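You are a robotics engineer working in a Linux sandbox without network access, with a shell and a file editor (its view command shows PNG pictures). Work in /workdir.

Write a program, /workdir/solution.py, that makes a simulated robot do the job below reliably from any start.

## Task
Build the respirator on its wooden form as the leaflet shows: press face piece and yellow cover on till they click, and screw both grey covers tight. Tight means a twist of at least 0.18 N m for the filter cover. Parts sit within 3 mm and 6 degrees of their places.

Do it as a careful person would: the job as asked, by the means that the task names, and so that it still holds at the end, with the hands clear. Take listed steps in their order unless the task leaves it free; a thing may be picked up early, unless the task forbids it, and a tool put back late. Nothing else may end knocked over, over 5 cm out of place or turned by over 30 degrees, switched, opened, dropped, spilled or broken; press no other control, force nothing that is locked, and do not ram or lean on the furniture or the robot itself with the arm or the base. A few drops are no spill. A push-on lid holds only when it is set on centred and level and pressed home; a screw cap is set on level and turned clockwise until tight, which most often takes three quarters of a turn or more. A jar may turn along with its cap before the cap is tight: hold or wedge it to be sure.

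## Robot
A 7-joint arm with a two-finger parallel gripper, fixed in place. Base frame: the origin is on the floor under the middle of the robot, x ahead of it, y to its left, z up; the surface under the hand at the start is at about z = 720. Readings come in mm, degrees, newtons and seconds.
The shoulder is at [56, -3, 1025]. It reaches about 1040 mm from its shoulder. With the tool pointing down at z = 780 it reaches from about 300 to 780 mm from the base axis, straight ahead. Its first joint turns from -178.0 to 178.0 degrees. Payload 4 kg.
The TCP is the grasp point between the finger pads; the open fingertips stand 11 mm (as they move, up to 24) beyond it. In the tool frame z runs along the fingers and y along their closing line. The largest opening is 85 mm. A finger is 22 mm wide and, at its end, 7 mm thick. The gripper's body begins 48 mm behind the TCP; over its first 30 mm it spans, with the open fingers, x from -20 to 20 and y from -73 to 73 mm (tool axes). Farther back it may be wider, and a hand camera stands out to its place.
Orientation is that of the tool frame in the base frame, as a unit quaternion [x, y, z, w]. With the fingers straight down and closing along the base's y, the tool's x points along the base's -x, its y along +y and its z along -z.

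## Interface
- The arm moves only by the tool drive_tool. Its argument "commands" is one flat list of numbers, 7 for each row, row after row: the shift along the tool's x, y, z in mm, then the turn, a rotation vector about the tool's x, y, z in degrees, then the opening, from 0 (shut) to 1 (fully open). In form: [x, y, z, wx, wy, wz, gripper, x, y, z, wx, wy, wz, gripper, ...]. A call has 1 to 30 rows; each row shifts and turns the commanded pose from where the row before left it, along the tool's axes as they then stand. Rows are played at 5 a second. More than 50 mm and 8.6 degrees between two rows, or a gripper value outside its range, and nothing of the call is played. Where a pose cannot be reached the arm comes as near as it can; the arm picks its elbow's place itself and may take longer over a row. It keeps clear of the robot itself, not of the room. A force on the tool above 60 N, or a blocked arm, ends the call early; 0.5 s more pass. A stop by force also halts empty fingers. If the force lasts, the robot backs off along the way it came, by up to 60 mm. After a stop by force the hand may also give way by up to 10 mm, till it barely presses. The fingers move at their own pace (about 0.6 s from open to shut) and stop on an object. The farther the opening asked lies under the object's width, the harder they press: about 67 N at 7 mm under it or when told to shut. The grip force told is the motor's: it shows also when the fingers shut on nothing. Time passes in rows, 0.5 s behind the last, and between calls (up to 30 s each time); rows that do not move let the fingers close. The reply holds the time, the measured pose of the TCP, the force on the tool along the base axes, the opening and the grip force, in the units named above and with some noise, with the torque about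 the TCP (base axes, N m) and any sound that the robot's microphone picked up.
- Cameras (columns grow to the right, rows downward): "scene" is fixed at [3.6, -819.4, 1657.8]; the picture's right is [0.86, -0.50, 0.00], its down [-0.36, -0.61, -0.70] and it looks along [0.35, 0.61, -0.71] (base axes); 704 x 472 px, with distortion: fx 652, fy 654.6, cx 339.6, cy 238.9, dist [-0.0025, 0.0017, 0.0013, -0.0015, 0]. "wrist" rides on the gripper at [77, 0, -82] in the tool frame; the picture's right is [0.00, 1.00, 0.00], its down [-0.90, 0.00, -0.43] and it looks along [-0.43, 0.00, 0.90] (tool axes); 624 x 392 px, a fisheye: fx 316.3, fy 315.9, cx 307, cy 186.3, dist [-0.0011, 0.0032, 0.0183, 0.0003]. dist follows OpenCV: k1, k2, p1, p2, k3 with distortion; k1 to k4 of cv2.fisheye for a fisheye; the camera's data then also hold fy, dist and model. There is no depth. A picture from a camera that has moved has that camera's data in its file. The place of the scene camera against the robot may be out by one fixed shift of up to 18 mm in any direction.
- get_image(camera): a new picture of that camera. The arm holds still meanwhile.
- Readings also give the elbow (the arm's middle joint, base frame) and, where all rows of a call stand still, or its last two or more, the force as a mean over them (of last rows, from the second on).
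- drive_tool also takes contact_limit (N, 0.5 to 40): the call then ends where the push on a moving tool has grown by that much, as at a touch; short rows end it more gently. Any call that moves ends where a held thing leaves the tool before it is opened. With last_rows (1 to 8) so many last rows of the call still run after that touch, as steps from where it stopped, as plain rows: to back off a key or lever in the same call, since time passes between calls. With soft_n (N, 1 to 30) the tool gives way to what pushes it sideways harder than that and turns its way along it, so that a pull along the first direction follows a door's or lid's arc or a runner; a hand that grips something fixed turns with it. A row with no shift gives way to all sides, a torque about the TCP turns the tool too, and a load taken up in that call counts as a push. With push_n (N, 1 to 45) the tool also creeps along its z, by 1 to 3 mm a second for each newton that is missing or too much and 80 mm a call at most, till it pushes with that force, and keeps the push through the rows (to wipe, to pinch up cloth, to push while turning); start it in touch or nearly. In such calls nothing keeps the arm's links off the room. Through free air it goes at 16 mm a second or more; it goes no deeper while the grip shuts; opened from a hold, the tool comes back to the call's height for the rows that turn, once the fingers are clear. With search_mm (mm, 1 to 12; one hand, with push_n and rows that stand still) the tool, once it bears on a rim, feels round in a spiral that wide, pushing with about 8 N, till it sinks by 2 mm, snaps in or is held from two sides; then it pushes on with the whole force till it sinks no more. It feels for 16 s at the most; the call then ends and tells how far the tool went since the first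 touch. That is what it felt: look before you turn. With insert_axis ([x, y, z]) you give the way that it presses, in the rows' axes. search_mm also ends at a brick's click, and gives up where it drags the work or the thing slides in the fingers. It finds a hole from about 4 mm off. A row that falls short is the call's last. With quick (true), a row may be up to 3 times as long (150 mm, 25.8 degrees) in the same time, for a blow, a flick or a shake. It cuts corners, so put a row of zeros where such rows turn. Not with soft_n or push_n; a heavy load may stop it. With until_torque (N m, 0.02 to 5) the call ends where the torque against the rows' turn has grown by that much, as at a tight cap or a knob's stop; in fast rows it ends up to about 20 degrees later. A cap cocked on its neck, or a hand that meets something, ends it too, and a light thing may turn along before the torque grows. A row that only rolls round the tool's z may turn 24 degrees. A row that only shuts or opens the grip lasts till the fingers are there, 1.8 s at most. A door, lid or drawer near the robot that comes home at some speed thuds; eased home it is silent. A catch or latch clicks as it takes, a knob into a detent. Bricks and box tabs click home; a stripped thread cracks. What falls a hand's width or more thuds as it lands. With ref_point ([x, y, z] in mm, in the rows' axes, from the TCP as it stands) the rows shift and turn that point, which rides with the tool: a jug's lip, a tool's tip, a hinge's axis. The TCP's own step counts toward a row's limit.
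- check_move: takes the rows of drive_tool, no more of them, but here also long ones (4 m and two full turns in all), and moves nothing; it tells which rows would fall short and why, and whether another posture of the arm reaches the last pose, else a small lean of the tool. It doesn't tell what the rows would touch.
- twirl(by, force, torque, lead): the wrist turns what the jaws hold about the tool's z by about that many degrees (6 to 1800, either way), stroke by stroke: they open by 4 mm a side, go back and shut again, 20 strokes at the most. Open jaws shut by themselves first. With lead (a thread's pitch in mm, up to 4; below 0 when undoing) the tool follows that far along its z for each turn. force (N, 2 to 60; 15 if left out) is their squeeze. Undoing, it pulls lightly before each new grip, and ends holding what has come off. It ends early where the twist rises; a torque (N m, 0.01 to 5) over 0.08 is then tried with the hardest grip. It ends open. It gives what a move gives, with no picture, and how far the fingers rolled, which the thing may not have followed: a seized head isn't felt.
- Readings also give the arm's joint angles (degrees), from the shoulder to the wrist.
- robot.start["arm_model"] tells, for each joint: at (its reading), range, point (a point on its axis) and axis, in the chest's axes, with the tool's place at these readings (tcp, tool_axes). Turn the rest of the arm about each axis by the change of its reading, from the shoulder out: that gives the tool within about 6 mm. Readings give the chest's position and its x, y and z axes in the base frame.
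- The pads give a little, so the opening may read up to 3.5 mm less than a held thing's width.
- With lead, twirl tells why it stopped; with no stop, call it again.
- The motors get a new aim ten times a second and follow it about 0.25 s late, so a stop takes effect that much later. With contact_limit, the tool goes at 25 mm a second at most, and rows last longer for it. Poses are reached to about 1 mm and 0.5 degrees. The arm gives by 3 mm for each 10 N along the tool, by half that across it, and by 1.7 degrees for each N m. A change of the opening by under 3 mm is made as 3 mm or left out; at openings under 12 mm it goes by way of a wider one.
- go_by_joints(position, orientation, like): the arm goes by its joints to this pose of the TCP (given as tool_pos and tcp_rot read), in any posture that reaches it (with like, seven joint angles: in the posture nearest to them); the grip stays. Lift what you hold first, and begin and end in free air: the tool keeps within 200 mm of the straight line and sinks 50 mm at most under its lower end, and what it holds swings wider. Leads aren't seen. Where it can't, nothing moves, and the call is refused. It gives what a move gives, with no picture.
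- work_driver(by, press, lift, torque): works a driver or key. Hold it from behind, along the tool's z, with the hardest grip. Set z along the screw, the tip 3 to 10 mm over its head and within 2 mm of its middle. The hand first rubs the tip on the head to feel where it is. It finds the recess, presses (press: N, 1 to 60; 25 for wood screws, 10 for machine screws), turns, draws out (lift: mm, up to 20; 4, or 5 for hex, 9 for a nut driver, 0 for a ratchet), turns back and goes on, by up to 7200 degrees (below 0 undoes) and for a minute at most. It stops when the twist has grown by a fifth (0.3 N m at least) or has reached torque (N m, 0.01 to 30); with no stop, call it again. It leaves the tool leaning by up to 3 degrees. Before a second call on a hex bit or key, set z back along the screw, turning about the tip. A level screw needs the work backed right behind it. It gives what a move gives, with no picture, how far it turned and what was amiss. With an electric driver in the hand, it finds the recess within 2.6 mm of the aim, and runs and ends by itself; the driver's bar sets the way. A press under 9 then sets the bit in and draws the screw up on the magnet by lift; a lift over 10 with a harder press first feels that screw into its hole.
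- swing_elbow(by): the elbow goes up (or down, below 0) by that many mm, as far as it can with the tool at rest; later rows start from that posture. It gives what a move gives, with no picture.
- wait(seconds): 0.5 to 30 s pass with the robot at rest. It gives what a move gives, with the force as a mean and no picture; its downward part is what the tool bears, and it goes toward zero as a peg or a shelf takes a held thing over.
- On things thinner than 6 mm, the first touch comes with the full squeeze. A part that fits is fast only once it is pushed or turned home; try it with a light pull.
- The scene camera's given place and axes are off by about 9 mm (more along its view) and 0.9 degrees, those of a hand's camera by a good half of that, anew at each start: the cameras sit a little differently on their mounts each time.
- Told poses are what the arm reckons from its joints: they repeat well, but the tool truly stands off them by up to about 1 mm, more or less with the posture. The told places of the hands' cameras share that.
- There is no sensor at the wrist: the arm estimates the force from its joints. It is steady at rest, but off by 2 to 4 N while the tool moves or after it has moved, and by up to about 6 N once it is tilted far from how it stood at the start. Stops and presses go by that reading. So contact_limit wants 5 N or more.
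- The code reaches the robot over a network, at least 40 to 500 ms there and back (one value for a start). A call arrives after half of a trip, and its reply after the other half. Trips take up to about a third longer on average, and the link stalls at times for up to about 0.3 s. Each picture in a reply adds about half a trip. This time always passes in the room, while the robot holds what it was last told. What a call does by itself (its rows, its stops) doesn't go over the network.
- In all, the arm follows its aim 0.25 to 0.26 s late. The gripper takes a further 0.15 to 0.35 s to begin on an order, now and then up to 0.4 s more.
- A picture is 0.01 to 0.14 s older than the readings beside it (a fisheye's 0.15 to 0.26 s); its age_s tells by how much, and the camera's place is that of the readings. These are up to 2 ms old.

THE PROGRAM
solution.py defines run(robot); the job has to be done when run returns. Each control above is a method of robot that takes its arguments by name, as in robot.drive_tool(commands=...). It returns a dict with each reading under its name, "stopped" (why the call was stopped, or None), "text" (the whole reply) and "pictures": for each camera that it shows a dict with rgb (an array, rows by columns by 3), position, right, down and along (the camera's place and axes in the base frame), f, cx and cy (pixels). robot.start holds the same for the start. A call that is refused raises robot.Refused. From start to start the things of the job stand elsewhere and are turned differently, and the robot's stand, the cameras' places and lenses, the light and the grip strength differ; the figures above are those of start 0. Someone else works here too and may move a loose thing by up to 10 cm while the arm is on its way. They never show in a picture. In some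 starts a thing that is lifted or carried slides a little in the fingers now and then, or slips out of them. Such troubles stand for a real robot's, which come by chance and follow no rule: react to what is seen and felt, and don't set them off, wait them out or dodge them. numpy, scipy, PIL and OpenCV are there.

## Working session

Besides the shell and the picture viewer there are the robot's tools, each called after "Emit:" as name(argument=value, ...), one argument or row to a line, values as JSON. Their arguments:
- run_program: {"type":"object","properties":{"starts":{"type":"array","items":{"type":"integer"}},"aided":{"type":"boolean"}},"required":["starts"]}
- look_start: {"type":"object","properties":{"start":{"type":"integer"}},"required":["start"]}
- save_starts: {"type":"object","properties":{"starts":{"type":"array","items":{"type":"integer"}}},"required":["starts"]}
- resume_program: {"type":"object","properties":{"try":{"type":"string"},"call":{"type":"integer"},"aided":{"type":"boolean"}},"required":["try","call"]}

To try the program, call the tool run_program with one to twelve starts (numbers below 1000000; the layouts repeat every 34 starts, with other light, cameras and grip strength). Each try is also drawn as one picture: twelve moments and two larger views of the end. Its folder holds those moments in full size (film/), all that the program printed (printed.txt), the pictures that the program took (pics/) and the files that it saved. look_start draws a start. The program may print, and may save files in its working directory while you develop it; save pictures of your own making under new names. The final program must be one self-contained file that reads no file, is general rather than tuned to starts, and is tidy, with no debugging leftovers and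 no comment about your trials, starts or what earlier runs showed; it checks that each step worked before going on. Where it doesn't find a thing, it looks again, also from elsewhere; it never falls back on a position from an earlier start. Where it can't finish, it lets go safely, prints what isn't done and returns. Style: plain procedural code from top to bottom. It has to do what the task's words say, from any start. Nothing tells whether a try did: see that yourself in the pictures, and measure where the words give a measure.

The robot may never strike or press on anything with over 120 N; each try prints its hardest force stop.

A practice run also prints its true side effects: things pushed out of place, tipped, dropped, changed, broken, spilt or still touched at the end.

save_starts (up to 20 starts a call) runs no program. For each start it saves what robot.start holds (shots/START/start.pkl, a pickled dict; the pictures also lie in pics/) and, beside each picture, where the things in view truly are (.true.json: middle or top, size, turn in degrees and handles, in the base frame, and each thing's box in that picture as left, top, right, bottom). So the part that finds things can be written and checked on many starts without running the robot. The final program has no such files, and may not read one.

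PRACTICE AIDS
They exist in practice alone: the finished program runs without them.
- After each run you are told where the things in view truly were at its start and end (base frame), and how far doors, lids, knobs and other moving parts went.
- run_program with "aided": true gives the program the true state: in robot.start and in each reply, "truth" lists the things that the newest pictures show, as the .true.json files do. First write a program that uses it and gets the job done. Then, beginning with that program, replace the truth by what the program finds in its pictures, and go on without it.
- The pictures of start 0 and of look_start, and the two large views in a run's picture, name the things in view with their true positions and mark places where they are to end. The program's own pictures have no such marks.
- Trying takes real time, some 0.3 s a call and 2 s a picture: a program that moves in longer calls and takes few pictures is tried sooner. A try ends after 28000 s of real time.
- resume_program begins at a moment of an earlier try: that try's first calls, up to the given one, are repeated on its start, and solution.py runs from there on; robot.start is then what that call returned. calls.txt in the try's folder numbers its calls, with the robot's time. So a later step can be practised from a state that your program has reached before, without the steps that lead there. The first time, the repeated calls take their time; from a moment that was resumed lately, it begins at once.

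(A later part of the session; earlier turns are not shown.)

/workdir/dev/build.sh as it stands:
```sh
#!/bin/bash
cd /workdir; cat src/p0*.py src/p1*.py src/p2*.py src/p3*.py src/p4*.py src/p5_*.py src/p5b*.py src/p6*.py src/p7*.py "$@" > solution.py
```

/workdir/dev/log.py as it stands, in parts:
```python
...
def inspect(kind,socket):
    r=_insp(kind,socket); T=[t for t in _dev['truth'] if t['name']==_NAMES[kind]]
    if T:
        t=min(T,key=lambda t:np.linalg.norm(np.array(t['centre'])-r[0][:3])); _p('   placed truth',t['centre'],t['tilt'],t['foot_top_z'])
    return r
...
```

Emit:
run_program(
  starts=[153,154,155,170,171,172,173,174,175,176,177,178],
  aided=true,
)

```text
start 153: the program ran to its end; ended at 552 s after 315 calls; force stops 0; side effects: none; picture: runs/064_start153/film.png
truly, at the start (base frame, mm): valve disc middle [427.0, 228.0, 729.0], turned 76.0 degrees; valve disc middle [401.0, 577.0, 729.0], turned -7.0 degrees; valve disc middle [416.0, 309.0, 729.0], turned 174.0 degrees; pleated filter middle [622.0, 177.0, 731.0], turned -133.0 degrees; pleated filter middle [579.0, 112.0, 731.0], turned 74.0 degrees; respirator face piece middle [286.0, 495.0, 751.0], turned 16.0 degrees; filter cover middle [527.0, 544.0, 732.0], turned 165.0 degrees; filter cover middle [730.0, 216.0, 732.0], turned -107.0 degrees; outlet cover middle [493.0, 128.0, 731.0], turned 152.0 degrees; glove pack middle [806.0, 57.0, 739.0], turned 44.0 degrees; thermometer box middle [877.0, -14.0, 740.0], turned 46.0 degrees
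truly, at the end (base frame, mm): valve disc middle [538.0, 325.0, 788.0], turned -23.0 degrees; pleated filter middle [543.0, 393.0, 794.0], turned -106.0 degrees; pleated filter middle [605.0, 331.0, 794.0], turned 106.0 degrees; respirator face piece middle [572.0, 360.0, 764.0], turned -45.0 degrees; filter cover middle [543.0, 393.0, 796.0], turned 140.0 degrees; filter cover middle [605.0, 331.0, 796.0], turned -90.0 degrees; outlet cover middle [537.0, 325.0, 790.0], turned 171.0 degrees; respirator leaflet middle [797.0, 542.0, 853.0], turned -50.0 degrees; glove pack middle [806.0, 57.0, 739.0], turned 44.0 degrees
truly, parts that move: brown carton left top flap turns from 90 (shut) to 0 (open) degrees: 0 at the start, 0 to 0 on the way, 0 at the end; brown carton left wall turns from 90 (shut) to 0 (open) degrees: 2 at the start, 2 to 2 on the way, 2 at the end
The respirator is built.
mount [ 1.4  1.6  4.  -0.1 -0.1  0.1] form [572.7 360.2  44.9]

start 154: the program ran to its end; ended at 573 s after 316 calls; force stops 0; side effects: none; picture: runs/064_start154/film.png
truly, at the start (base frame, mm): valve disc middle [628.0, 7.0, 729.0], turned 148.0 degrees; valve disc middle [358.0, -230.0, 729.0], turned -94.0 degrees; valve disc middle [543.0, 39.0, 729.0], turned 110.0 degrees; pleated filter middle [556.0, -422.0, 731.0], turned -164.0 degrees; pleated filter middle [652.0, -432.0, 731.0], turned 39.0 degrees; respirator face piece middle [415.0, 27.0, 751.0], turned 109.0 degrees; filter cover middle [620.0, -274.0, 732.0], turned -72.0 degrees; filter cover middle [642.0, -135.0, 732.0], turned -4.0 degrees; outlet cover middle [408.0, -354.0, 731.0], turned 96.0 degrees; respirator leaflet middle [816.0, -65.0, 853.0], turned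 -92.0 degrees; glove pack middle [460.0, -530.0, 739.0], turned -1.0 degrees
truly, at the end (base frame, mm): valve disc middle [460.0, -149.0, 788.0], turned 147.0 degrees; pleated filter middle [512.0, -106.0, 794.0], turned -124.0 degrees; pleated filter middle [511.0, -194.0, 794.0], turned 85.0 degrees; respirator face piece middle [509.0, -150.0, 764.0], turned -91.0 degrees; filter cover middle [511.0, -194.0, 796.0], turned -56.0 degrees; filter cover middle [513.0, -106.0, 796.0], turned -2.0 degrees; outlet cover middle [460.0, -150.0, 790.0], turned 141.0 degrees; respirator leaflet middle [816.0, -65.0, 853.0], turned -92.0 degrees; glove pack middle [460.0, -530.0, 739.0], turned -1.0 degrees
truly, parts that move: brown carton left top flap turns from 90 (shut) to 0 (open) degrees: 0 at the start, 0 to 0 on the way, 0 at the end; brown carton left wall turns from 90 (shut) to 0 (open) degrees: 2 at the start, 2 to 2 on the way, 2 at the end; brown carton front top flap turns from 90 (shut) to 0 (open) degrees: 0 at the start, 0 to 0 on the way, 0 at the end; brown carton left bottom flap turns from 90 (shut) to 0 (open) degrees: 0 at the start, 0 to 0 on the way, 0 at the end
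The respirator is built.
mount [ 0.4 -0.7 -2.7  0.5  0.3 -0.3] form [ 509.1 -150.6   -0.1]

start 155: the program ran to its end; ended at 715 s after 434 calls; force stops 0; side effects: none; picture: runs/064_start155/film.png
truly, at the start (base frame, mm): valve disc middle [206.0, 605.0, 729.0], turned 129.0 degrees; valve disc middle [655.0, 479.0, 729.0], turned -117.0 degrees; valve disc middle [588.0, 520.0, 729.0], turned -153.0 degrees; pleated filter middle [452.0, 261.0, 731.0], turned 120.0 degrees; pleated filter middle [374.0, 284.0, 731.0], turned -134.0 degrees; respirator face piece middle [373.0, 535.0, 751.0], turned -161.0 degrees; filter cover middle [573.0, 130.0, 732.0], turned 82.0 degrees; filter cover middle [692.0, 162.0, 732.0], turned 102.0 degrees; outlet cover middle [677.0, 322.0, 731.0], turned 170.0 degrees
truly, at the end (base frame, mm): valve disc middle [502.0, 361.0, 788.0], turned 98.0 degrees; pleated filter middle [508.0, 429.0, 794.0], turned 142.0 degrees; pleated filter middle [570.0, 367.0, 794.0], turned -132.0 degrees; respirator face piece middle [536.0, 395.0, 764.0], turned -45.0 degrees; filter cover middle [508.0, 429.0, 796.0], turned 80.0 degrees; filter cover middle [570.0, 366.0, 796.0], turned 101.0 degrees; outlet cover middle [502.0, 361.0, 790.0], turned -173.0 degrees; respirator leaflet middle [774.0, 577.0, 853.0], turned -39.0 degrees; glove pack middle [771.0, 92.0, 739.0], turned 44.0 degrees
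truly, parts that move: brown carton left bottom flap turns from 90 (shut) to 0 (open) degrees: 0 at the start, 0 to 0 on the way, 0 at the end; brown carton left wall turns from 90 (shut) to 0 (open) degrees: 2 at the start, 2 to 2 on the way, 2 at the end; brown carton left top flap turns from 90 (shut) to 0 (open) degrees: 0 at the start, 0 to 0 on the way, 0 at the end; brown carton front top flap turns from 90 (shut) to 0 (open) degrees: 0 at the start, 0 to 0 on the way, 0 at the end
Beginning again with the grey cover: the grey cover has moved in the fingers.
Beginning again with the grey cover: the held thing left the tool.
The respirator is built.
mount [ 3.2 -1.9 -3.1 -0.2  0.5  0. ] form [537.1 395.7  45.1]

start 170: the program ran to its end; ended at 563 s after 300 calls; force stops 0; side effects: none; picture: runs/064_start170/film.png
truly, at the start (base frame, mm): valve disc middle [599.0, 97.0, 729.0], turned 122.0 degrees; valve disc middle [400.0, -53.0, 729.0], turned -160.0 degrees; valve disc middle [445.0, 33.0, 729.0], turned 155.0 degrees; pleated filter middle [331.0, -163.0, 731.0], turned 156.0 degrees; pleated filter middle [447.0, -358.0, 731.0], turned -121.0 degrees; respirator face piece middle [409.0, 180.0, 751.0], turned -54.0 degrees; filter cover middle [595.0, -256.0, 732.0], turned 29.0 degrees; filter cover middle [342.0, -276.0, 732.0], turned -161.0 degrees; outlet cover middle [582.0, -371.0, 731.0], turned -10.0 degrees; glove pack middle [460.0, -480.0, 739.0], turned -1.0 degrees; thermometer box middle [460.0, -580.0, 740.0], turned 1.0 degrees
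truly, at the end (base frame, mm): valve disc middle [460.0, -100.0, 788.0], turned 112.0 degrees; pleated filter middle [512.0, -56.0, 794.0], turned -173.0 degrees; pleated filter middle [512.0, -144.0, 794.0], turned -78.0 degrees; respirator face piece middle [509.0, -100.0, 764.0], turned -90.0 degrees; filter cover middle [512.0, -56.0, 796.0], turned 46.0 degrees; filter cover middle [512.0, -144.0, 796.0], turned -127.0 degrees; outlet cover middle [460.0, -100.0, 790.0], turned 26.0 degrees; respirator leaflet middle [787.0, -115.0, 853.0], turned -100.0 degrees; glove pack middle [460.0, -480.0, 739.0], turned -1.0 degrees
truly, parts that move: brown carton left wall turns from 90 (shut) to 0 (open) degrees: 2 at the start, 2 to 2 on the way, 2 at the end; brown carton left top flap turns from 90 (shut) to 0 (open) degrees: 0 at the start, 0 to 0 on the way, 0 at the end; brown carton left bottom flap turns from 90 (shut) to 0 (open) degrees: 0 at the start, 0 to 0 on the way, 0 at the end; brown carton front top flap turns from 90 (shut) to 0 (open) degrees: 0 at the start, 0 to 0 on the way, 0 at the end
The respirator is built.
mount [-0.2 -3.7 -8.3 -0.4  0.3 -0.3] form [510.6 -98.9   0. ]

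start 171: the program ran to its end; ended at 547 s after 312 calls; force stops 0; side effects: none; picture: runs/064_start171/film.png
truly, at the start (base frame, mm): valve disc middle [445.0, 584.0, 729.0], turned -40.0 degrees; valve disc middle [520.0, 489.0, 729.0], turned 114.0 degrees; valve disc middle [425.0, 226.0, 729.0], turned -135.0 degrees; pleated filter middle [563.0, 108.0, 731.0], turned -21.0 degrees; pleated filter middle [676.0, 133.0, 731.0], turned -78.0 degrees; respirator face piece middle [356.0, 439.0, 751.0], turned 121.0 degrees; filter cover middle [629.0, 17.0, 732.0], turned 0.0 degrees; filter cover middle [597.0, 196.0, 732.0], turned -64.0 degrees; outlet cover middle [728.0, 256.0, 731.0], turned -52.0 degrees
truly, at the end (base frame, mm): valve disc middle [537.0, 326.0, 788.0], turned -52.0 degrees; pleated filter middle [604.0, 331.0, 794.0], turned 11.0 degrees; pleated filter middle [543.0, 393.0, 794.0], turned -46.0 degrees; respirator face piece middle [572.0, 360.0, 764.0], turned -45.0 degrees; filter cover middle [605.0, 331.0, 796.0], turned 24.0 degrees; filter cover middle [543.0, 393.0, 796.0], turned -90.0 degrees; outlet cover middle [537.0, 325.0, 790.0], turned -28.0 degrees; respirator leaflet middle [710.0, 612.0, 853.0], turned -46.0 degrees; glove pack middle [806.0, 57.0, 739.0], turned 44.0 degrees
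truly, parts that move: brown carton left bottom flap turns from 90 (shut) to 0 (open) degrees: 0 at the start, 0 to 0 on the way, 0 at the end; brown carton front bottom flap turns from 90 (shut) to 0 (open) degrees: 0 at the start, 0 to 0 on the way, 0 at the end
The respirator is built.
mount [ 0.6  0.5 -9.  -0.1 -0.8 -0.7] form [572.8 360.1  45. ]

start 172: the program ran to its end; ended at 595 s after 333 calls; force stops 0; side effects: none; picture: runs/064_start172/film.png
truly, at the start (base frame, mm): valve disc middle [498.0, 536.0, 729.0], turned -130.0 degrees; valve disc middle [487.0, 715.0, 729.0], turned -132.0 degrees; valve disc middle [432.0, 496.0, 729.0], turned -38.0 degrees; pleated filter middle [387.0, 358.0, 731.0], turned -168.0 degrees; pleated filter middle [714.0, 177.0, 731.0], turned -20.0 degrees; respirator face piece middle [248.0, 534.0, 751.0], turned 51.0 degrees; filter cover middle [574.0, 245.0, 732.0], turned -96.0 degrees; filter cover middle [839.0, 311.0, 732.0], turned 108.0 degrees; outlet cover middle [649.0, 287.0, 731.0], turned -22.0 degrees
truly, at the end (base frame, mm): valve disc middle [502.0, 361.0, 788.0], turned -104.0 degrees; pleated filter middle [508.0, 429.0, 794.0], turned -170.0 degrees; pleated filter middle [569.0, 366.0, 794.0], turned 10.0 degrees; respirator face piece middle [537.0, 395.0, 764.0], turned -46.0 degrees; filter cover middle [508.0, 429.0, 796.0], turned -137.0 degrees; filter cover middle [570.0, 366.0, 796.0], turned 81.0 degrees; outlet cover middle [502.0, 361.0, 790.0], turned 36.0 degrees; respirator leaflet middle [682.0, 560.0, 853.0], turned -44.0 degrees; glove pack middle [771.0, 92.0, 739.0], turned 44.0 degrees
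truly, parts that move: brown carton left wall turns from 90 (shut) to 0 (open) degrees: 2 at the start, 2 to 2 on the way, 2 at the end; brown carton left top flap turns from 90 (shut) to 0 (open) degrees: 0 at the start, 0 to 0 on the way, 0 at the end; brown carton left bottom flap turns from 90 (shut) to 0 (open) degrees: 0 at the start, 0 to 0 on the way, 0 at the end; brown carton front top flap turns from 90 (shut) to 0 (open) degrees: 0 at the start, 0 to 0 on the way, 0 at the end
The respirator is built.
mount [-0.4 -4.6  7.9 -0.5 -0.7  0.2] form [537.2 395.3  45. ]

start 173: the program ran to its end; ended at 573 s after 303 calls; force stops 0; side effects: none; picture: runs/064_start173/film.png
truly, at the start (base frame, mm): valve disc middle [433.0, 464.0, 729.0], turned 19.0 degrees; valve disc middle [364.0, 164.0, 729.0], turned -125.0 degrees; pleated filter middle [624.0, 218.0, 731.0], turned -52.0 degrees; pleated filter middle [441.0, 129.0, 731.0], turned 21.0 degrees; respirator face piece middle [265.0, 358.0, 751.0], turned 40.0 degrees; filter cover middle [737.0, 148.0, 732.0], turned -4.0 degrees; filter cover middle [558.0, 128.0, 732.0], turned 48.0 degrees; outlet cover middle [581.0, 406.0, 731.0], turned 47.0 degrees; glove pack middle [735.0, -14.0, 739.0], turned 44.0 degrees; thermometer box middle [806.0, -85.0, 740.0], turned 46.0 degrees
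truly, at the end (base frame, mm): valve disc middle [467.0, 255.0, 788.0], turned 38.0 degrees; pleated filter middle [474.0, 323.0, 794.0], turned -29.0 degrees; pleated filter middle [534.0, 260.0, 794.0], turned 47.0 degrees; respirator face piece middle [501.0, 289.0, 764.0], turned -46.0 degrees; filter cover middle [534.0, 260.0, 796.0], turned 21.0 degrees; filter cover middle [473.0, 323.0, 796.0], turned 68.0 degrees; outlet cover middle [466.0, 255.0, 790.0], turned 85.0 degrees; respirator leaflet middle [761.0, 421.0, 853.0], turned -45.0 degrees; glove pack middle [735.0, -14.0, 739.0], turned 44.0 degrees
truly, parts that move: brown carton left top flap turns from 90 (shut) to 0 (open) degrees: 0 at the start, 0 to 0 on the way, 0 at the end; brown carton left wall turns from 90 (shut) to 0 (open) degrees: 2 at the start, 2 to 2 on the way, 2 at the end; brown carton front top flap turns from 90 (shut) to 0 (open) degrees: 0 at the start, 0 to 0 on the way, 0 at the end; brown carton left bottom flap turns from 90 (shut) to 0 (open) degrees: 0 at the start, 0 to 0 on the way, 0 at the end
The respirator is built.
mount [ 2.1 -0.2 -1.4 -0.6  0.6  0.2] form [502.6 290.2  45. ]

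start 174: the program ran to its end; ended at 741 s after 390 calls; force stops 0; side effects: none; picture: runs/064_start174/film.png
truly, at the start (base frame, mm): valve disc middle [315.0, 575.0, 729.0], turned 166.0 degrees; valve disc middle [349.0, 212.0, 729.0], turned 89.0 degrees; valve disc middle [425.0, 539.0, 729.0], turned 45.0 degrees; pleated filter middle [448.0, 235.0, 731.0], turned 68.0 degrees; pleated filter middle [602.0, 304.0, 731.0], turned -52.0 degrees; respirator face piece middle [288.0, 393.0, 751.0], turned -30.0 degrees; filter cover middle [612.0, 425.0, 732.0], turned -114.0 degrees; filter cover middle [699.0, 266.0, 732.0], turned -158.0 degrees; outlet cover middle [546.0, 207.0, 731.0], turned 134.0 degrees
truly, at the end (base frame, mm): valve disc middle [431.0, 361.0, 788.0], turned 148.0 degrees; pleated filter middle [437.0, 428.0, 794.0], turned 81.0 degrees; pleated filter middle [499.0, 367.0, 794.0], turned -31.0 degrees; respirator face piece middle [466.0, 395.0, 764.0], turned -45.0 degrees; filter cover middle [437.0, 429.0, 796.0], turned -117.0 degrees; filter cover middle [499.0, 366.0, 796.0], turned -142.0 degrees; outlet cover middle [431.0, 361.0, 790.0], turned 158.0 degrees; respirator leaflet middle [651.0, 624.0, 853.0], turned -46.0 degrees; glove pack middle [700.0, 92.0, 739.0], turned 44.0 degrees
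truly, parts that move: brown carton left wall turns from 90 (shut) to 0 (open) degrees: 2 at the start, 2 to 2 on the way, 2 at the end; brown carton left bottom flap turns from 90 (shut) to 0 (open) degrees: 0 at the start, 0 to 0 on the way, 0 at the end; brown carton front top flap turns from 90 (shut) to 0 (open) degrees: 0 at the start, 0 to 0 on the way, 0 at the end
Beginning again with the face piece: the face piece has moved in the fingers.
Beginning again with the valve disc: the valve disc slipped out of the fingers.
The respirator is built.
mount [-4.  -5.6  9.2  0.  -0.6  0. ] form [466.4 396.2  45.1]

start 175: the program ran to its end; ended at 723 s after 347 calls; force stops 0; side effects: none; picture: runs/064_start175/film.png
truly, at the start (base frame, mm): valve disc middle [361.0, 566.0, 729.0], turned -174.0 degrees; valve disc middle [679.0, 391.0, 729.0], turned -93.0 degrees; valve disc middle [452.0, 270.0, 729.0], turned -41.0 degrees; pleated filter middle [728.0, 236.0, 731.0], turned -18.0 degrees; pleated filter middle [652.0, 319.0, 731.0], turned -175.0 degrees; respirator face piece middle [251.0, 500.0, 751.0], turned -34.0 degrees; filter cover middle [365.0, 299.0, 732.0], turned 65.0 degrees; filter cover middle [552.0, 264.0, 732.0], turned -20.0 degrees; outlet cover middle [584.0, 530.0, 731.0], turned -75.0 degrees
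truly, at the end (base frame, mm): valve disc middle [466.0, 396.0, 788.0], turned 169.0 degrees; pleated filter middle [534.0, 402.0, 794.0], turned 18.0 degrees; pleated filter middle [473.0, 465.0, 794.0], turned -159.0 degrees; respirator face piece middle [501.0, 431.0, 764.0], turned -46.0 degrees; filter cover middle [534.0, 401.0, 796.0], turned 56.0 degrees; filter cover middle [473.0, 464.0, 796.0], turned -12.0 degrees; outlet cover middle [466.0, 396.0, 790.0], turned -74.0 degrees; respirator leaflet middle [758.0, 619.0, 853.0], turned -46.0 degrees; glove pack middle [735.0, 127.0, 739.0], turned 44.0 degrees
truly, parts that move: brown carton left wall turns from 90 (shut) to 0 (open) degrees: 2 at the start, 2 to 2 on the way, 2 at the end; brown carton left bottom flap turns from 90 (shut) to 0 (open) degrees: 0 at the start, 0 to 0 on the way, 0 at the end; brown carton left top flap turns from 90 (shut) to 0 (open) degrees: 0 at the start, 0 to 0 on the way, 0 at the end; brown carton front top flap turns from 90 (shut) to 0 (open) degrees: 0 at the start, 0 to 0 on the way, 0 at the end
The respirator is built.
mount [ 3.4  0.5 -5.9 -0.3 -0.5 -0.2] form [502.2 431.1  45. ]

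start 176: the program ran to its end; ended at 532 s after 314 calls; force stops 0; side effects: none; picture: runs/064_start176/film.png
truly, at the start (base frame, mm): valve disc middle [439.0, 440.0, 729.0], turned -8.0 degrees; valve disc middle [466.0, 383.0, 729.0], turned 139.0 degrees; valve disc middle [582.0, 67.0, 729.0], turned -4.0 degrees; pleated filter middle [662.0, -14.0, 731.0], turned -35.0 degrees; pleated filter middle [729.0, 219.0, 731.0], turned 16.0 degrees; respirator face piece middle [273.0, 382.0, 751.0], turned -147.0 degrees; filter cover middle [477.0, 52.0, 732.0], turned -29.0 degrees; filter cover middle [790.0, 97.0, 732.0], turned 128.0 degrees; outlet cover middle [392.0, 294.0, 731.0], turned 4.0 degrees
truly, at the end (base frame, mm): valve disc middle [502.0, 220.0, 788.0], turned -13.0 degrees; pleated filter middle [569.0, 225.0, 794.0], turned 11.0 degrees; pleated filter middle [508.0, 288.0, 794.0], turned 42.0 degrees; respirator face piece middle [536.0, 254.0, 764.0], turned -46.0 degrees; filter cover middle [508.0, 287.0, 796.0], turned 1.0 degrees; filter cover middle [570.0, 225.0, 796.0], turned 26.0 degrees; outlet cover middle [502.0, 220.0, 790.0], turned 47.0 degrees; respirator leaflet middle [731.0, 455.0, 853.0], turned -46.0 degrees; glove pack middle [771.0, -49.0, 739.0], turned 44.0 degrees
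truly, parts that move: brown carton left wall turns from 90 (shut) to 0 (open) degrees: 2 at the start, 2 to 2 on the way, 2 at the end; brown carton left bottom flap turns from 90 (shut) to 0 (open) degrees: 0 at the start, 0 to 0 on the way, 0 at the end; brown carton front bottom flap turns from 90 (shut) to 0 (open) degrees: 0 at the start, 0 to 0 on the way, 0 at the end; brown carton left top flap turns from 90 (shut) to 0 (open) degrees: 0 at the start, 0 to 0 on the way, 0 at the end; brown carton front top flap turns from 90 (shut) to 0 (open) degrees: 0 at the start, 0 to 0 on the way, 0 at the end
The respirator is built.
mount [-6.3 -3.1  0.7 -0.2 -0.3 -0.1] form [537.5 254.2  45.2]

start 177: the program ran to its end; ended at 595 s after 347 calls; force stops 0; side effects: none; picture: runs/064_start177/film.png
truly, at the start (base frame, mm): valve disc middle [687.0, 327.0, 729.0], turned 57.0 degrees; valve disc middle [275.0, 602.0, 729.0], turned -100.0 degrees; valve disc middle [345.0, 268.0, 729.0], turned 165.0 degrees; pleated filter middle [324.0, 193.0, 731.0], turned -65.0 degrees; pleated filter middle [592.0, 50.0, 731.0], turned 40.0 degrees; respirator face piece middle [271.0, 370.0, 751.0], turned -41.0 degrees; filter cover middle [815.0, 174.0, 732.0], turned 127.0 degrees; filter cover middle [658.0, 158.0, 732.0], turned -135.0 degrees; outlet cover middle [744.0, 230.0, 731.0], turned -104.0 degrees; glove pack middle [735.0, -14.0, 739.0], turned 44.0 degrees; thermometer box middle [806.0, -85.0, 740.0], turned 46.0 degrees
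truly, at the end (base frame, mm): valve disc middle [466.0, 255.0, 788.0], turned -126.0 degrees; pleated filter middle [473.0, 323.0, 794.0], turned -56.0 degrees; pleated filter middle [535.0, 261.0, 794.0], turned 28.0 degrees; respirator face piece middle [501.0, 289.0, 764.0], turned -45.0 degrees; filter cover middle [535.0, 260.0, 796.0], turned 154.0 degrees; filter cover middle [472.0, 322.0, 796.0], turned -115.0 degrees; outlet cover middle [467.0, 254.0, 790.0], turned -77.0 degrees; respirator leaflet middle [711.0, 513.0, 853.0], turned -43.0 degrees; glove pack middle [735.0, -14.0, 739.0], turned 44.0 degrees
truly, parts that move: brown carton left wall turns from 90 (shut) to 0 (open) degrees: 2 at the start, 2 to 2 on the way, 2 at the end; brown carton left top flap turns from 90 (shut) to 0 (open) degrees: 0 at the start, 0 to 0 on the way, 0 at the end; brown carton left bottom flap turns from 90 (shut) to 0 (open) degrees: 0 at the start, 0 to 0 on the way, 0 at the end; brown carton front top flap turns from 90 (shut) to 0 (open) degrees: 0 at the start, 0 to 0 on the way, 0 at the end
The respirator is built.
mount [ -7.3  -0.  -11.3   0.1  -1.    0.1] form [501.9 289.8  44.9]

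start 178: the program ran to its end; ended at 646 s after 358 calls; force stops 0; side effects: none; picture: runs/064_start178/film.png
truly, at the start (base frame, mm): valve disc middle [395.0, 328.0, 729.0], turned 10.0 degrees; valve disc middle [470.0, 424.0, 729.0], turned -139.0 degrees; valve disc middle [442.0, 506.0, 729.0], turned 25.0 degrees; pleated filter middle [679.0, 128.0, 731.0], turned 10.0 degrees; pleated filter middle [582.0, 51.0, 731.0], turned 102.0 degrees; respirator face piece middle [305.0, 415.0, 751.0], turned 150.0 degrees; filter cover middle [383.0, 241.0, 732.0], turned -128.0 degrees; filter cover middle [457.0, 66.0, 732.0], turned 89.0 degrees; outlet cover middle [725.0, 67.0, 731.0], turned -70.0 degrees
truly, at the end (base frame, mm): valve disc middle [502.0, 219.0, 788.0], turned 16.0 degrees; pleated filter middle [508.0, 287.0, 794.0], turned 53.0 degrees; pleated filter middle [569.0, 225.0, 794.0], turned -170.0 degrees; respirator face piece middle [536.0, 254.0, 764.0], turned -45.0 degrees; filter cover middle [508.0, 287.0, 796.0], turned -134.0 degrees; filter cover middle [570.0, 225.0, 796.0], turned 117.0 degrees; outlet cover middle [502.0, 220.0, 790.0], turned -32.0 degrees; respirator leaflet middle [788.0, 394.0, 853.0], turned -51.0 degrees; glove pack middle [771.0, -49.0, 739.0], turned 44.0 degrees
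truly, parts that move: brown carton left bottom flap turns from 90 (shut) to 0 (open) degrees: 0 at the start, 0 to 0 on the way, 0 at the end
Beginning again with the filter: the held thing left the tool.
The respirator is built.
mount [-0.6 -0.4  2.4 -0.  -0.2 -0.6] form [537.9 254.5  45. ]
```

```bash
cd /workdir; for d in runs/064_*; do echo -n "${d#runs/064_} pops $(grep -c '| pop' $d/log.txt): "; awk '/lower \[yellow/{f=1} f' $d/log.txt | grep -E "snap|press_on_top|placed truth" | sed -E 's/ +/ /g; s/^ ?[0-9.]+ //; s/reply //; s/Tz.*snap.*/snap/; s/placed truth//; s/\[yellow cover\]//' | tr '\n' ';'; echo; done; dev/L runs/064_start175/log.txt 120 | grep -E "twirl|screw|inspect|lower|EXAM|parts" | cut -c1-60 | tr '\n' ';'
```

```text
start153 pops 0: [536.9 323.6 824.3] F [-5.8, -3.2, 21.6] snap;press_on_top  -> True; [537.0, 325.0, 790.0] 0 [779.0, 801.0];
start154 pops 0: [ 459.5 -150.3 824.1] F [-8.2, 3.5, 21.0] snap;press_on_top  -> True; [460.0, -150.0, 790.0] 0 [779.0, 801.0];
start155 pops 0: [502.4 359.2 824. ] F [-8.1, -8.1, 32.2] snap;press_on_top  -> True; [502.0, 361.0, 790.0] 0 [779.0, 801.0];
start170 pops 0: [ 460. -100.1 824. ] F [-6.8, 4.2, 32.7] snap;press_on_top  -> True; [460.0, -100.0, 790.0] 0 [779.0, 801.0];
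start171 pops 0: [536.9 324.2 824.2] F [-8.8, -5.8, 22.1] snap;press_on_top  -> True; [537.0, 325.0, 790.0] 0 [779.0, 801.0];
start172 pops 0: [501.6 360.4 824.5] F [-9.2, -8.4, 32.7] snap;press_on_top  -> True; [502.0, 361.0, 790.0] 0 [779.0, 801.0];
start173 pops 0: [467.7 254.6 824.7] F [-5.7, -7.8, 32.7] snap;press_on_top  -> True; [466.0, 255.0, 790.0] 0 [779.0, 801.0];
start174 pops 0: [431.3 360.4 824.2] F [-5.4, -4.1, 22.0] snap;press_on_top  -> True; [431.0, 361.0, 790.0] 0 [779.0, 801.0];
start175 pops 0: [466.6 396. 824.1] F [-5.6, -4.8, 22.6] snap;press_on_top  -> True; [466.0, 396.0, 790.0] 0 [779.0, 801.0];
start176 pops 0: [502. 218.8 824.1] F [-5.0, -2.1, 21.5] snap;press_on_top  -> True; [502.0, 220.0, 790.0] 0 [779.0, 801.0];
start177 pops 0: [466.8 254. 823.9] F [-9.2, -6.5, 33.5] snap;press_on_top  -> True; [467.0, 254.0, 790.0] 0 [779.0, 801.0];
start178 pops 0: [501.6 218.7 823.7] F [-4.9, -1.6, 21.6] snap;press_on_top  -> True; [502.0, 220.0, 790.0] 0 [779.0, 801.0];
 60.2 parts {'face piece': 1, 'valve disc': 3, 'filter': 2, ; 103.5 lower [face piece,None] -> True; 125.5 inspect [face piece,None] -> [[503.7 432.3 733. 44.7 ; 157.5 lower [valve disc,0] -> True; 165.7 inspect [valve disc,0] -> [[472.4 464.1 780.7 44.5 -0; 227.8 lower [valve disc,1] -> True; 236.3 inspect [valve disc,1] -> [[534.4 400.9 780.7 44.8 -1; 271.6 lower [valve disc,2] -> True; 280.3 inspect [valve disc,2] -> [[467. 395.9 781.1 44.7 -1.; 315.3 lower [filter,0] -> True; 324.5 inspect [filter,0] -> [[473.1 464.5 783.2 44.5 -1.1 0; 385.6 lower [filter,1] -> True; 394.5 inspect [filter,1] -> [[534.3 402.3 783.6 44.8 0.1 1.; 426.5 lower [grey cover,0] -> True; 498.5 twirl [900] -> 720.00; 507.5 screw [0] -> True; 512.4 inspect [grey cover,0] -> [[473.1 464.3 784.9 44.5 0.; 544.2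 lower [grey cover,1] -> True; 606.7 twirl [900] -> 692.00; 615.1 screw [1] -> True; 623.0 inspect [grey cover,1] -> [[534.9 401.9 785. 44.8 1. ; 686.9 lower [yellow cover,2] -> True; 716.7 inspect [yellow cover,2] -> [[467. 396.5 780. 44.7 -0;
```

```bash
cd /workdir && cp -r src src_v64 && dev/build.sh && python3 dev/lint.py; awk 'length>120' solution.py; python3 -c "import solution; print('imports ok')"; wc -l solution.py; grep -nE "truth|pickle|open\(|_dev|_p\(|debug|runs/|TODO|start [0-9]" solution.py | grep -v "in_the_open\|def open_part"; grep -n "#" solution.py | cut -c1-150; grep -n "print(" solution.py | cut -c1-130; md5sum solution.py
```

```text
unused top ['run']
imports ok
1595 solution.py
25:# The steps of the leaflet: a part, and the cup (0, 1) or the outlet (2) where it goes.
29:# The parts that only lie in their places, and those that snap on, with the height at which they can be pressed.
33:# Round edges of each part: ahead, left, radius, height, and the half that the camera sees.
49:# How each part looks from above at a height: colour, weight, and patches (ahead, left, inner and outer radius).
62:# The round parts as stacks of tubes (inner and outer radius, lower and upper end), with the height
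63:# of their middle, their colour, and how well their edges must match a picture.
72:# The bare form and the face piece on it as columns: ahead, left, top over the table, radius.
79:# Opening to come with, height of the fingertips over the foot, width held, opening to let go.
85:# Heights of each part's foot over the table: at the rim of its place, set on, home, and the highest that is in.
91:# By how much a light part in the fingers looks out of place against the dark face piece, in the tool frame.
97:# Hue range and least saturation of each colour, against the white of the table.
135:# ---------------------------------------------------------------- the arm
200:        shift = np.round((start + way * done - reached) @ poses[-2], 1)  # the arm takes whole tenths of a mm
259:# ---------------------------------------------------------------- pictures
376:# ---------------------------------------------------------------- fitting outlines to edges
481:# ---------------------------------------------------------------- getting to know the table
611:# ---------------------------------------------------------------- finding parts
739:# ---------------------------------------------------------------- finding how a fallen part lies
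823:    if kind == "valve disc" and axis[2] > 0.95 and abs(gap - 16) < 4:  # a level disc in the air stands on its stem
939:# ---------------------------------------------------------------- taking parts
1197:# ---------------------------------------------------------------- setting a fallen part up again
1312:# ---------------------------------------------------------------- building
1287:            print(f"While putting the {kind} down: {trouble}.")
1308:            print(f"While setting the {kind} up: {trouble}.")
1424:        print("There was a pop, but nothing clicked when it was pressed again.")
1554:                print("A part that was put on before is no longer in its place.")
1562:            print(f"Beginning again with the {kind}: {trouble}.")
1589:        print("The respirator is built.")
1592:        print(f"Stopped: {trouble}. Not put on: {', '.join(left) or 'nothing'}.")
45f2ba44a402a2bbdad171270a7903f9  solution.py
```

Emit:
run_program(
  starts=[20,21,22,23,24],
  aided=false,
)

```text
start 20: the program ran to its end; ended at 576 s after 300 calls; force stops 0; side effects: none; picture: runs/065_start20/film.png
truly, at the start (base frame, mm): valve disc middle [522.0, 451.0, 729.0], turned -148.0 degrees; valve disc middle [368.0, 434.0, 729.0], turned 145.0 degrees; valve disc middle [385.0, 540.0, 729.0], turned -85.0 degrees; pleated filter middle [601.0, -48.0, 731.0], turned 159.0 degrees; pleated filter middle [448.0, 81.0, 731.0], turned 150.0 degrees; respirator face piece middle [293.0, 305.0, 751.0], turned -95.0 degrees; filter cover middle [628.0, 151.0, 732.0], turned 174.0 degrees; filter cover middle [518.0, 32.0, 732.0], turned 61.0 degrees; outlet cover middle [404.0, 157.0, 731.0], turned -1.0 degrees
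truly, at the end (base frame, mm): valve disc middle [502.0, 219.0, 788.0], turned -100.0 degrees; pleated filter middle [569.0, 225.0, 794.0], turned -151.0 degrees; pleated filter middle [507.0, 287.0, 794.0], turned -168.0 degrees; respirator face piece middle [536.0, 254.0, 764.0], turned -45.0 degrees; filter cover middle [508.0, 287.0, 796.0], turned -115.0 degrees; filter cover middle [570.0, 225.0, 796.0], turned 94.0 degrees; outlet cover middle [502.0, 219.0, 790.0], turned 19.0 degrees; respirator leaflet middle [719.0, 474.0, 853.0], turned -48.0 degrees; glove pack middle [771.0, -49.0, 739.0], turned 44.0 degrees
The respirator is built.

start 21: the program ran to its end; ended at 581 s after 327 calls; force stops 0; side effects: none; picture: runs/065_start21/film.png
truly, at the start (base frame, mm): valve disc middle [561.0, 444.0, 729.0], turned 160.0 degrees; valve disc middle [555.0, 143.0, 729.0], turned 125.0 degrees; valve disc middle [465.0, 226.0, 729.0], turned -135.0 degrees; pleated filter middle [754.0, 276.0, 731.0], turned 144.0 degrees; pleated filter middle [448.0, 135.0, 731.0], turned 73.0 degrees; respirator face piece middle [315.0, 538.0, 751.0], turned 97.0 degrees; filter cover middle [588.0, 74.0, 732.0], turned -159.0 degrees; filter cover middle [760.0, 165.0, 732.0], turned -42.0 degrees; outlet cover middle [642.0, -7.0, 731.0], turned 44.0 degrees
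truly, at the end (base frame, mm): valve disc middle [537.0, 256.0, 788.0], turned 161.0 degrees; pleated filter middle [544.0, 323.0, 794.0], turned -163.0 degrees; pleated filter middle [605.0, 259.0, 794.0], turned 99.0 degrees; respirator face piece middle [572.0, 289.0, 764.0], turned -46.0 degrees; filter cover middle [544.0, 323.0, 796.0], turned -133.0 degrees; filter cover middle [605.0, 260.0, 796.0], turned -2.0 degrees; outlet cover middle [537.0, 255.0, 790.0], turned 90.0 degrees; respirator leaflet middle [799.0, 470.0, 853.0], turned -40.0 degrees; glove pack middle [806.0, -14.0, 739.0], turned 44.0 degrees
truly, parts that move: brown carton left bottom flap turns from 90 (shut) to 0 (open) degrees: 0 at the start, 0 to 0 on the way, 0 at the end; brown carton front bottom flap turns from 90 (shut) to 0 (open) degrees: 0 at the start, 0 to 0 on the way, 0 at the end
The respirator is built.

start 22: the program ran to its end; ended at 615 s after 295 calls; force stops 0; side effects: none; picture: runs/065_start22/film.png
truly, at the start (base frame, mm): valve disc middle [414.0, 432.0, 729.0], turned 54.0 degrees; valve disc middle [623.0, 342.0, 729.0], turned 19.0 degrees; valve disc middle [443.0, 382.0, 729.0], turned 10.0 degrees; pleated filter middle [469.0, 102.0, 731.0], turned 35.0 degrees; pleated filter middle [623.0, -45.0, 731.0], turned -141.0 degrees; respirator face piece middle [319.0, 272.0, 751.0], turned 104.0 degrees; filter cover middle [744.0, 117.0, 732.0], turned -121.0 degrees; filter cover middle [682.0, 274.0, 732.0], turned 158.0 degrees; outlet cover middle [574.0, 98.0, 731.0], turned -63.0 degrees
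truly, at the end (base frame, mm): valve disc middle [501.0, 219.0, 788.0], turned 49.0 degrees; pleated filter middle [508.0, 287.0, 794.0], turned 66.0 degrees; pleated filter middle [570.0, 225.0, 794.0], turned -92.0 degrees; respirator face piece middle [536.0, 254.0, 764.0], turned -46.0 degrees; filter cover middle [570.0, 225.0, 796.0], turned -98.0 degrees; filter cover middle [508.0, 287.0, 796.0], turned 170.0 degrees; outlet cover middle [502.0, 220.0, 790.0], turned -29.0 degrees; respirator leaflet middle [685.0, 505.0, 853.0], turned -46.0 degrees; glove pack middle [771.0, -49.0, 739.0], turned 44.0 degrees
The respirator is built.

start 23: the program ran to its end; ended at 1651 s after 951 calls; force stops 0; side effects: none; picture: runs/065_start23/film.png
truly, at the start (base frame, mm): valve disc middle [469.0, 285.0, 729.0], turned -135.0 degrees; valve disc middle [423.0, 622.0, 729.0], turned -143.0 degrees; valve disc middle [370.0, 575.0, 729.0], turned -145.0 degrees; pleated filter middle [699.0, 87.0, 731.0], turned 120.0 degrees; pleated filter middle [757.0, 274.0, 731.0], turned -47.0 degrees; respirator face piece middle [329.0, 445.0, 751.0], turned -28.0 degrees; filter cover middle [510.0, 175.0, 732.0], turned -180.0 degrees; filter cover middle [898.0, 281.0, 732.0], turned 166.0 degrees; outlet cover middle [720.0, 202.0, 731.0], turned 106.0 degrees; glove pack middle [841.0, 21.0, 739.0], turned 44.0 degrees
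truly, at the end (base frame, mm): valve disc middle [496.0, 434.0, 729.0], turned 127.0 degrees; valve disc middle [220.0, 341.0, 729.0], turned -82.0 degrees; valve disc middle [640.0, 295.0, 788.0], turned -163.0 degrees; pleated filter middle [699.0, 87.0, 731.0], turned 120.0 degrees; pleated filter middle [757.0, 274.0, 731.0], turned -47.0 degrees; respirator face piece middle [607.0, 325.0, 764.0], turned -46.0 degrees; filter cover middle [510.0, 175.0, 732.0], turned -180.0 degrees; filter cover middle [898.0, 281.0, 732.0], turned 166.0 degrees; outlet cover middle [720.0, 202.0, 731.0], turned 106.0 degrees; respirator leaflet middle [748.0, 587.0, 853.0], turned -54.0 degrees
truly, parts that move: brown carton left bottom flap turns from 90 (shut) to 0 (open) degrees: 0 at the start, 0 to 0 on the way, 0 at the end; brown carton left wall turns from 90 (shut) to 0 (open) degrees: 2 at the start, 2 to 2 on the way, 2 at the end
Beginning again with the valve disc: the held thing left the tool.
While setting the valve disc up: the held thing left the tool.
While setting the valve disc up: the held thing left the tool.
While setting the valve disc up: the fingers did not shut on the valve disc.
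While setting the valve disc up: the fingers did not shut on the valve disc.
While setting the valve disc up: the fingers did not shut on the valve disc.
While setting the valve disc up: the fingers did not shut on the valve disc.
While setting the valve disc up: the fingers did not shut on the valve disc.
While setting the valve disc up: the fingers did not shut on the valve disc.
While setting the valve disc up: the fingers did not shut on the valve disc.
Stopped: a fallen valve disc could not be set up again. Not put on: valve disc, filter, filter, grey cover, grey cover, yellow cover.

start 24: the program ran to its end; ended at 612 s after 316 calls; force stops 0; side effects: none; picture: runs/065_start24/film.png
truly, at the start (base frame, mm): valve disc middle [388.0, 327.0, 729.0], turned 175.0 degrees; valve disc middle [393.0, 684.0, 729.0], turned 69.0 degrees; valve disc middle [415.0, 538.0, 729.0], turned 6.0 degrees; pleated filter middle [369.0, 248.0, 731.0], turned 63.0 degrees; pleated filter middle [556.0, 90.0, 731.0], turned 159.0 degrees; respirator face piece middle [301.0, 434.0, 751.0], turned -158.0 degrees; filter cover middle [600.0, 168.0, 732.0], turned 47.0 degrees; filter cover middle [732.0, 201.0, 732.0], turned -73.0 degrees; outlet cover middle [490.0, 455.0, 731.0], turned -50.0 degrees; glove pack middle [771.0, 21.0, 739.0], turned 44.0 degrees; thermometer box middle [841.0, -49.0, 740.0], turned 46.0 degrees
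truly, at the end (base frame, mm): valve disc middle [501.0, 290.0, 788.0], turned 49.0 degrees; pleated filter middle [508.0, 358.0, 794.0], turned 68.0 degrees; pleated filter middle [569.0, 295.0, 794.0], turned -168.0 degrees; respirator face piece middle [536.0, 325.0, 764.0], turned -45.0 degrees; filter cover middle [508.0, 358.0, 796.0], turned 76.0 degrees; filter cover middle [570.0, 295.0, 796.0], turned -49.0 degrees; outlet cover middle [502.0, 290.0, 790.0], turned -112.0 degrees; respirator leaflet middle [702.0, 555.0, 853.0], turned -41.0 degrees; glove pack middle [771.0, 21.0, 739.0], turned 44.0 degrees
The respirator is built.
```

View /workdir/runs/065_start23/film.png

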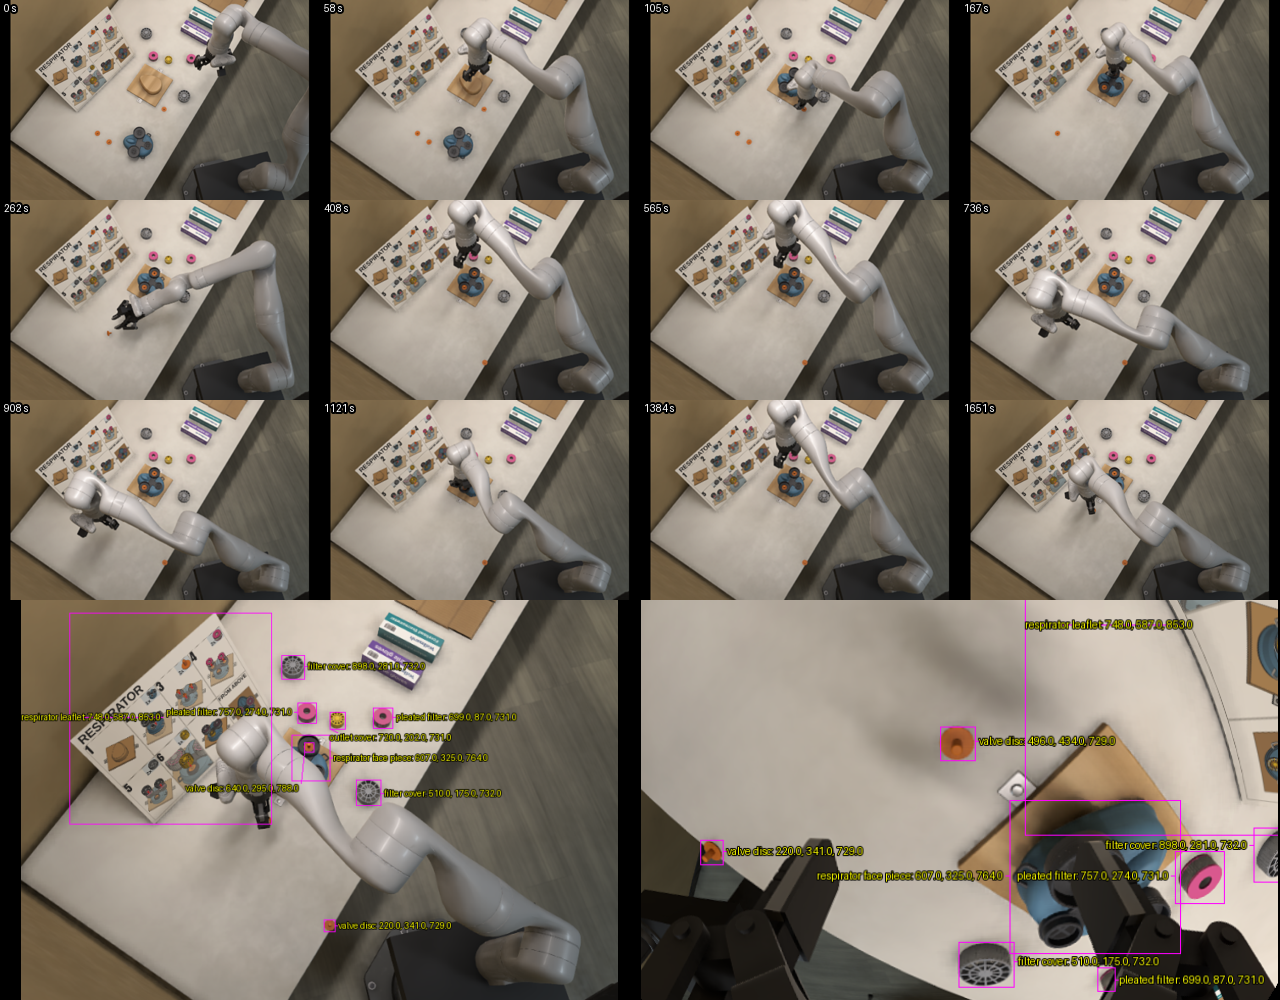

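```bash
cd /workdir && ls runs/065_start23 runs/065_start23/pics | head -20 | tr '\n' ' '; ls runs/065_start23/pics | wc -l; grep -c get_image runs/065_start23/calls.txt; ls runs/065_start23/pics | tail -4; grep get_image runs/065_start23/calls.txt | awk '{printf "%d:%s@%.0f ",NR,$1,$2}' | cut -c1-2600
```

```text
runs/065_start23: calls.txt film film.png pics printed.txt solution.py  runs/065_start23/pics: 000_scene.json 000_scene.png 000_wrist.json 000_wrist.png 004_wrist.json 004_wrist.png 006_wrist.json 006_wrist.png 009_wrist.json 009_wrist.png 011_wrist.json 716
356
996_wrist.json
996_wrist.png
999_wrist.json
999_wrist.png
1:3@12 2:5@14 3:7@17 4:9@21 5:11@23 6:13@26 7:16@34 8:18@35 9:20@37 10:22@42 11:24@44 12:26@46 13:28@50 14:33@63 15:36@66 16:44@78 17:55@98 18:57@99 19:63@106 20:66@108 21:72@118 22:81@130 23:83@132 24:89@139 25:92@141 26:100@154 27:113@172 28:115@174 29:121@181 30:124@184 31:137@203 32:139@207 33:141@210 34:143@212 35:145@216 36:147@219 37:149@223 38:151@226 39:153@228 40:156@237 41:158@239 42:160@242 43:162@245 44:164@249 45:166@253 46:182@285 47:184@289 48:186@292 49:188@295 50:190@297 51:192@300 52:194@305 53:196@308 54:198@312 55:200@316 56:202@320 57:220@352 58:222@356 59:224@360 60:227@367 61:229@368 62:231@370 63:233@376 64:235@377 65:237@379 66:239@382 67:242@391 68:244@393 69:246@395 70:248@401 71:250@402 72:252@404 73:254@408 74:257@417 75:259@418 76:261@421 77:263@427 78:265@429 79:267@431 80:269@435 81:271@440 82:273@445 83:275@449 84:277@453 85:279@456 86:281@459 87:283@463 88:285@467 89:300@492 90:302@496 91:304@499 92:306@501 93:308@505 94:310@508 95:312@511 96:315@518 97:317@519 98:319@521 99:321@526 100:323@528 101:325@530 102:327@533 103:330@542 104:332@544 105:334@546 106:336@552 107:338@554 108:340@556 109:342@560 110:345@568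 111:347@570 112:349@572 113:351@578 114:353@581 115:355@583 116:357@587 117:359@593 118:361@598 119:363@602 120:365@606 121:367@609 122:369@612 123:371@616 124:373@620 125:388@645 126:390@649 127:392@652 128:394@655 129:396@659 130:398@662 131:400@665 132:403@672 133:405@673 134:407@675 135:409@680 136:411@682 137:413@684 138:415@688 139:418@696 140:420@698 141:422@700 142:424@706 143:426@708 144:428@710 145:430@714 146:433@723 147:435@725 148:437@728 149:439@733 150:441@736 151:443@738 152:445@741 153:447@746 154:449@751 155:451@755 156:453@759 157:455@762 158:457@765 159:459@769 160:461@773 161:476@800 162:478@803 163:480@807 164:482@808 165:484@814 166:486@816 167:488@818 168:491@826 169:493@828 170:495@829 171:497@835 172:499@837 173:501@838 174:503@843 175:505@848 176:507@853 177:509@857 178:511@862 179:514@870 180:516@872 181:518@874 182:520@880 183:522@882 184:524@884 185:526@887 186:529@896 187:531@898 188:533@900 189:535@906 190:537@908 191:539@910 192:541@914 193:543@920 194:545@926 195:547@930 196:549@934 197:551@937 198:553@940 199:555@944 200:557@948 201:572@973 202:574@977 203:576@980 204:579@987 205:581@988 206:583@990 207:585@996 208:587@997 209:589@999 210:591@1002 211:593@1008 212:595@1012 213:597@1017 214:599@1021 215:602@1029 216:604@1031 217:606@1033 218:608@1038 219:610@1040 220:612@1042 221:614@1047 222:617@1056 223:619@1057 224:621@1060 225:623@1065 226:625@1068 227:627@1070 228:629@1073 
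```

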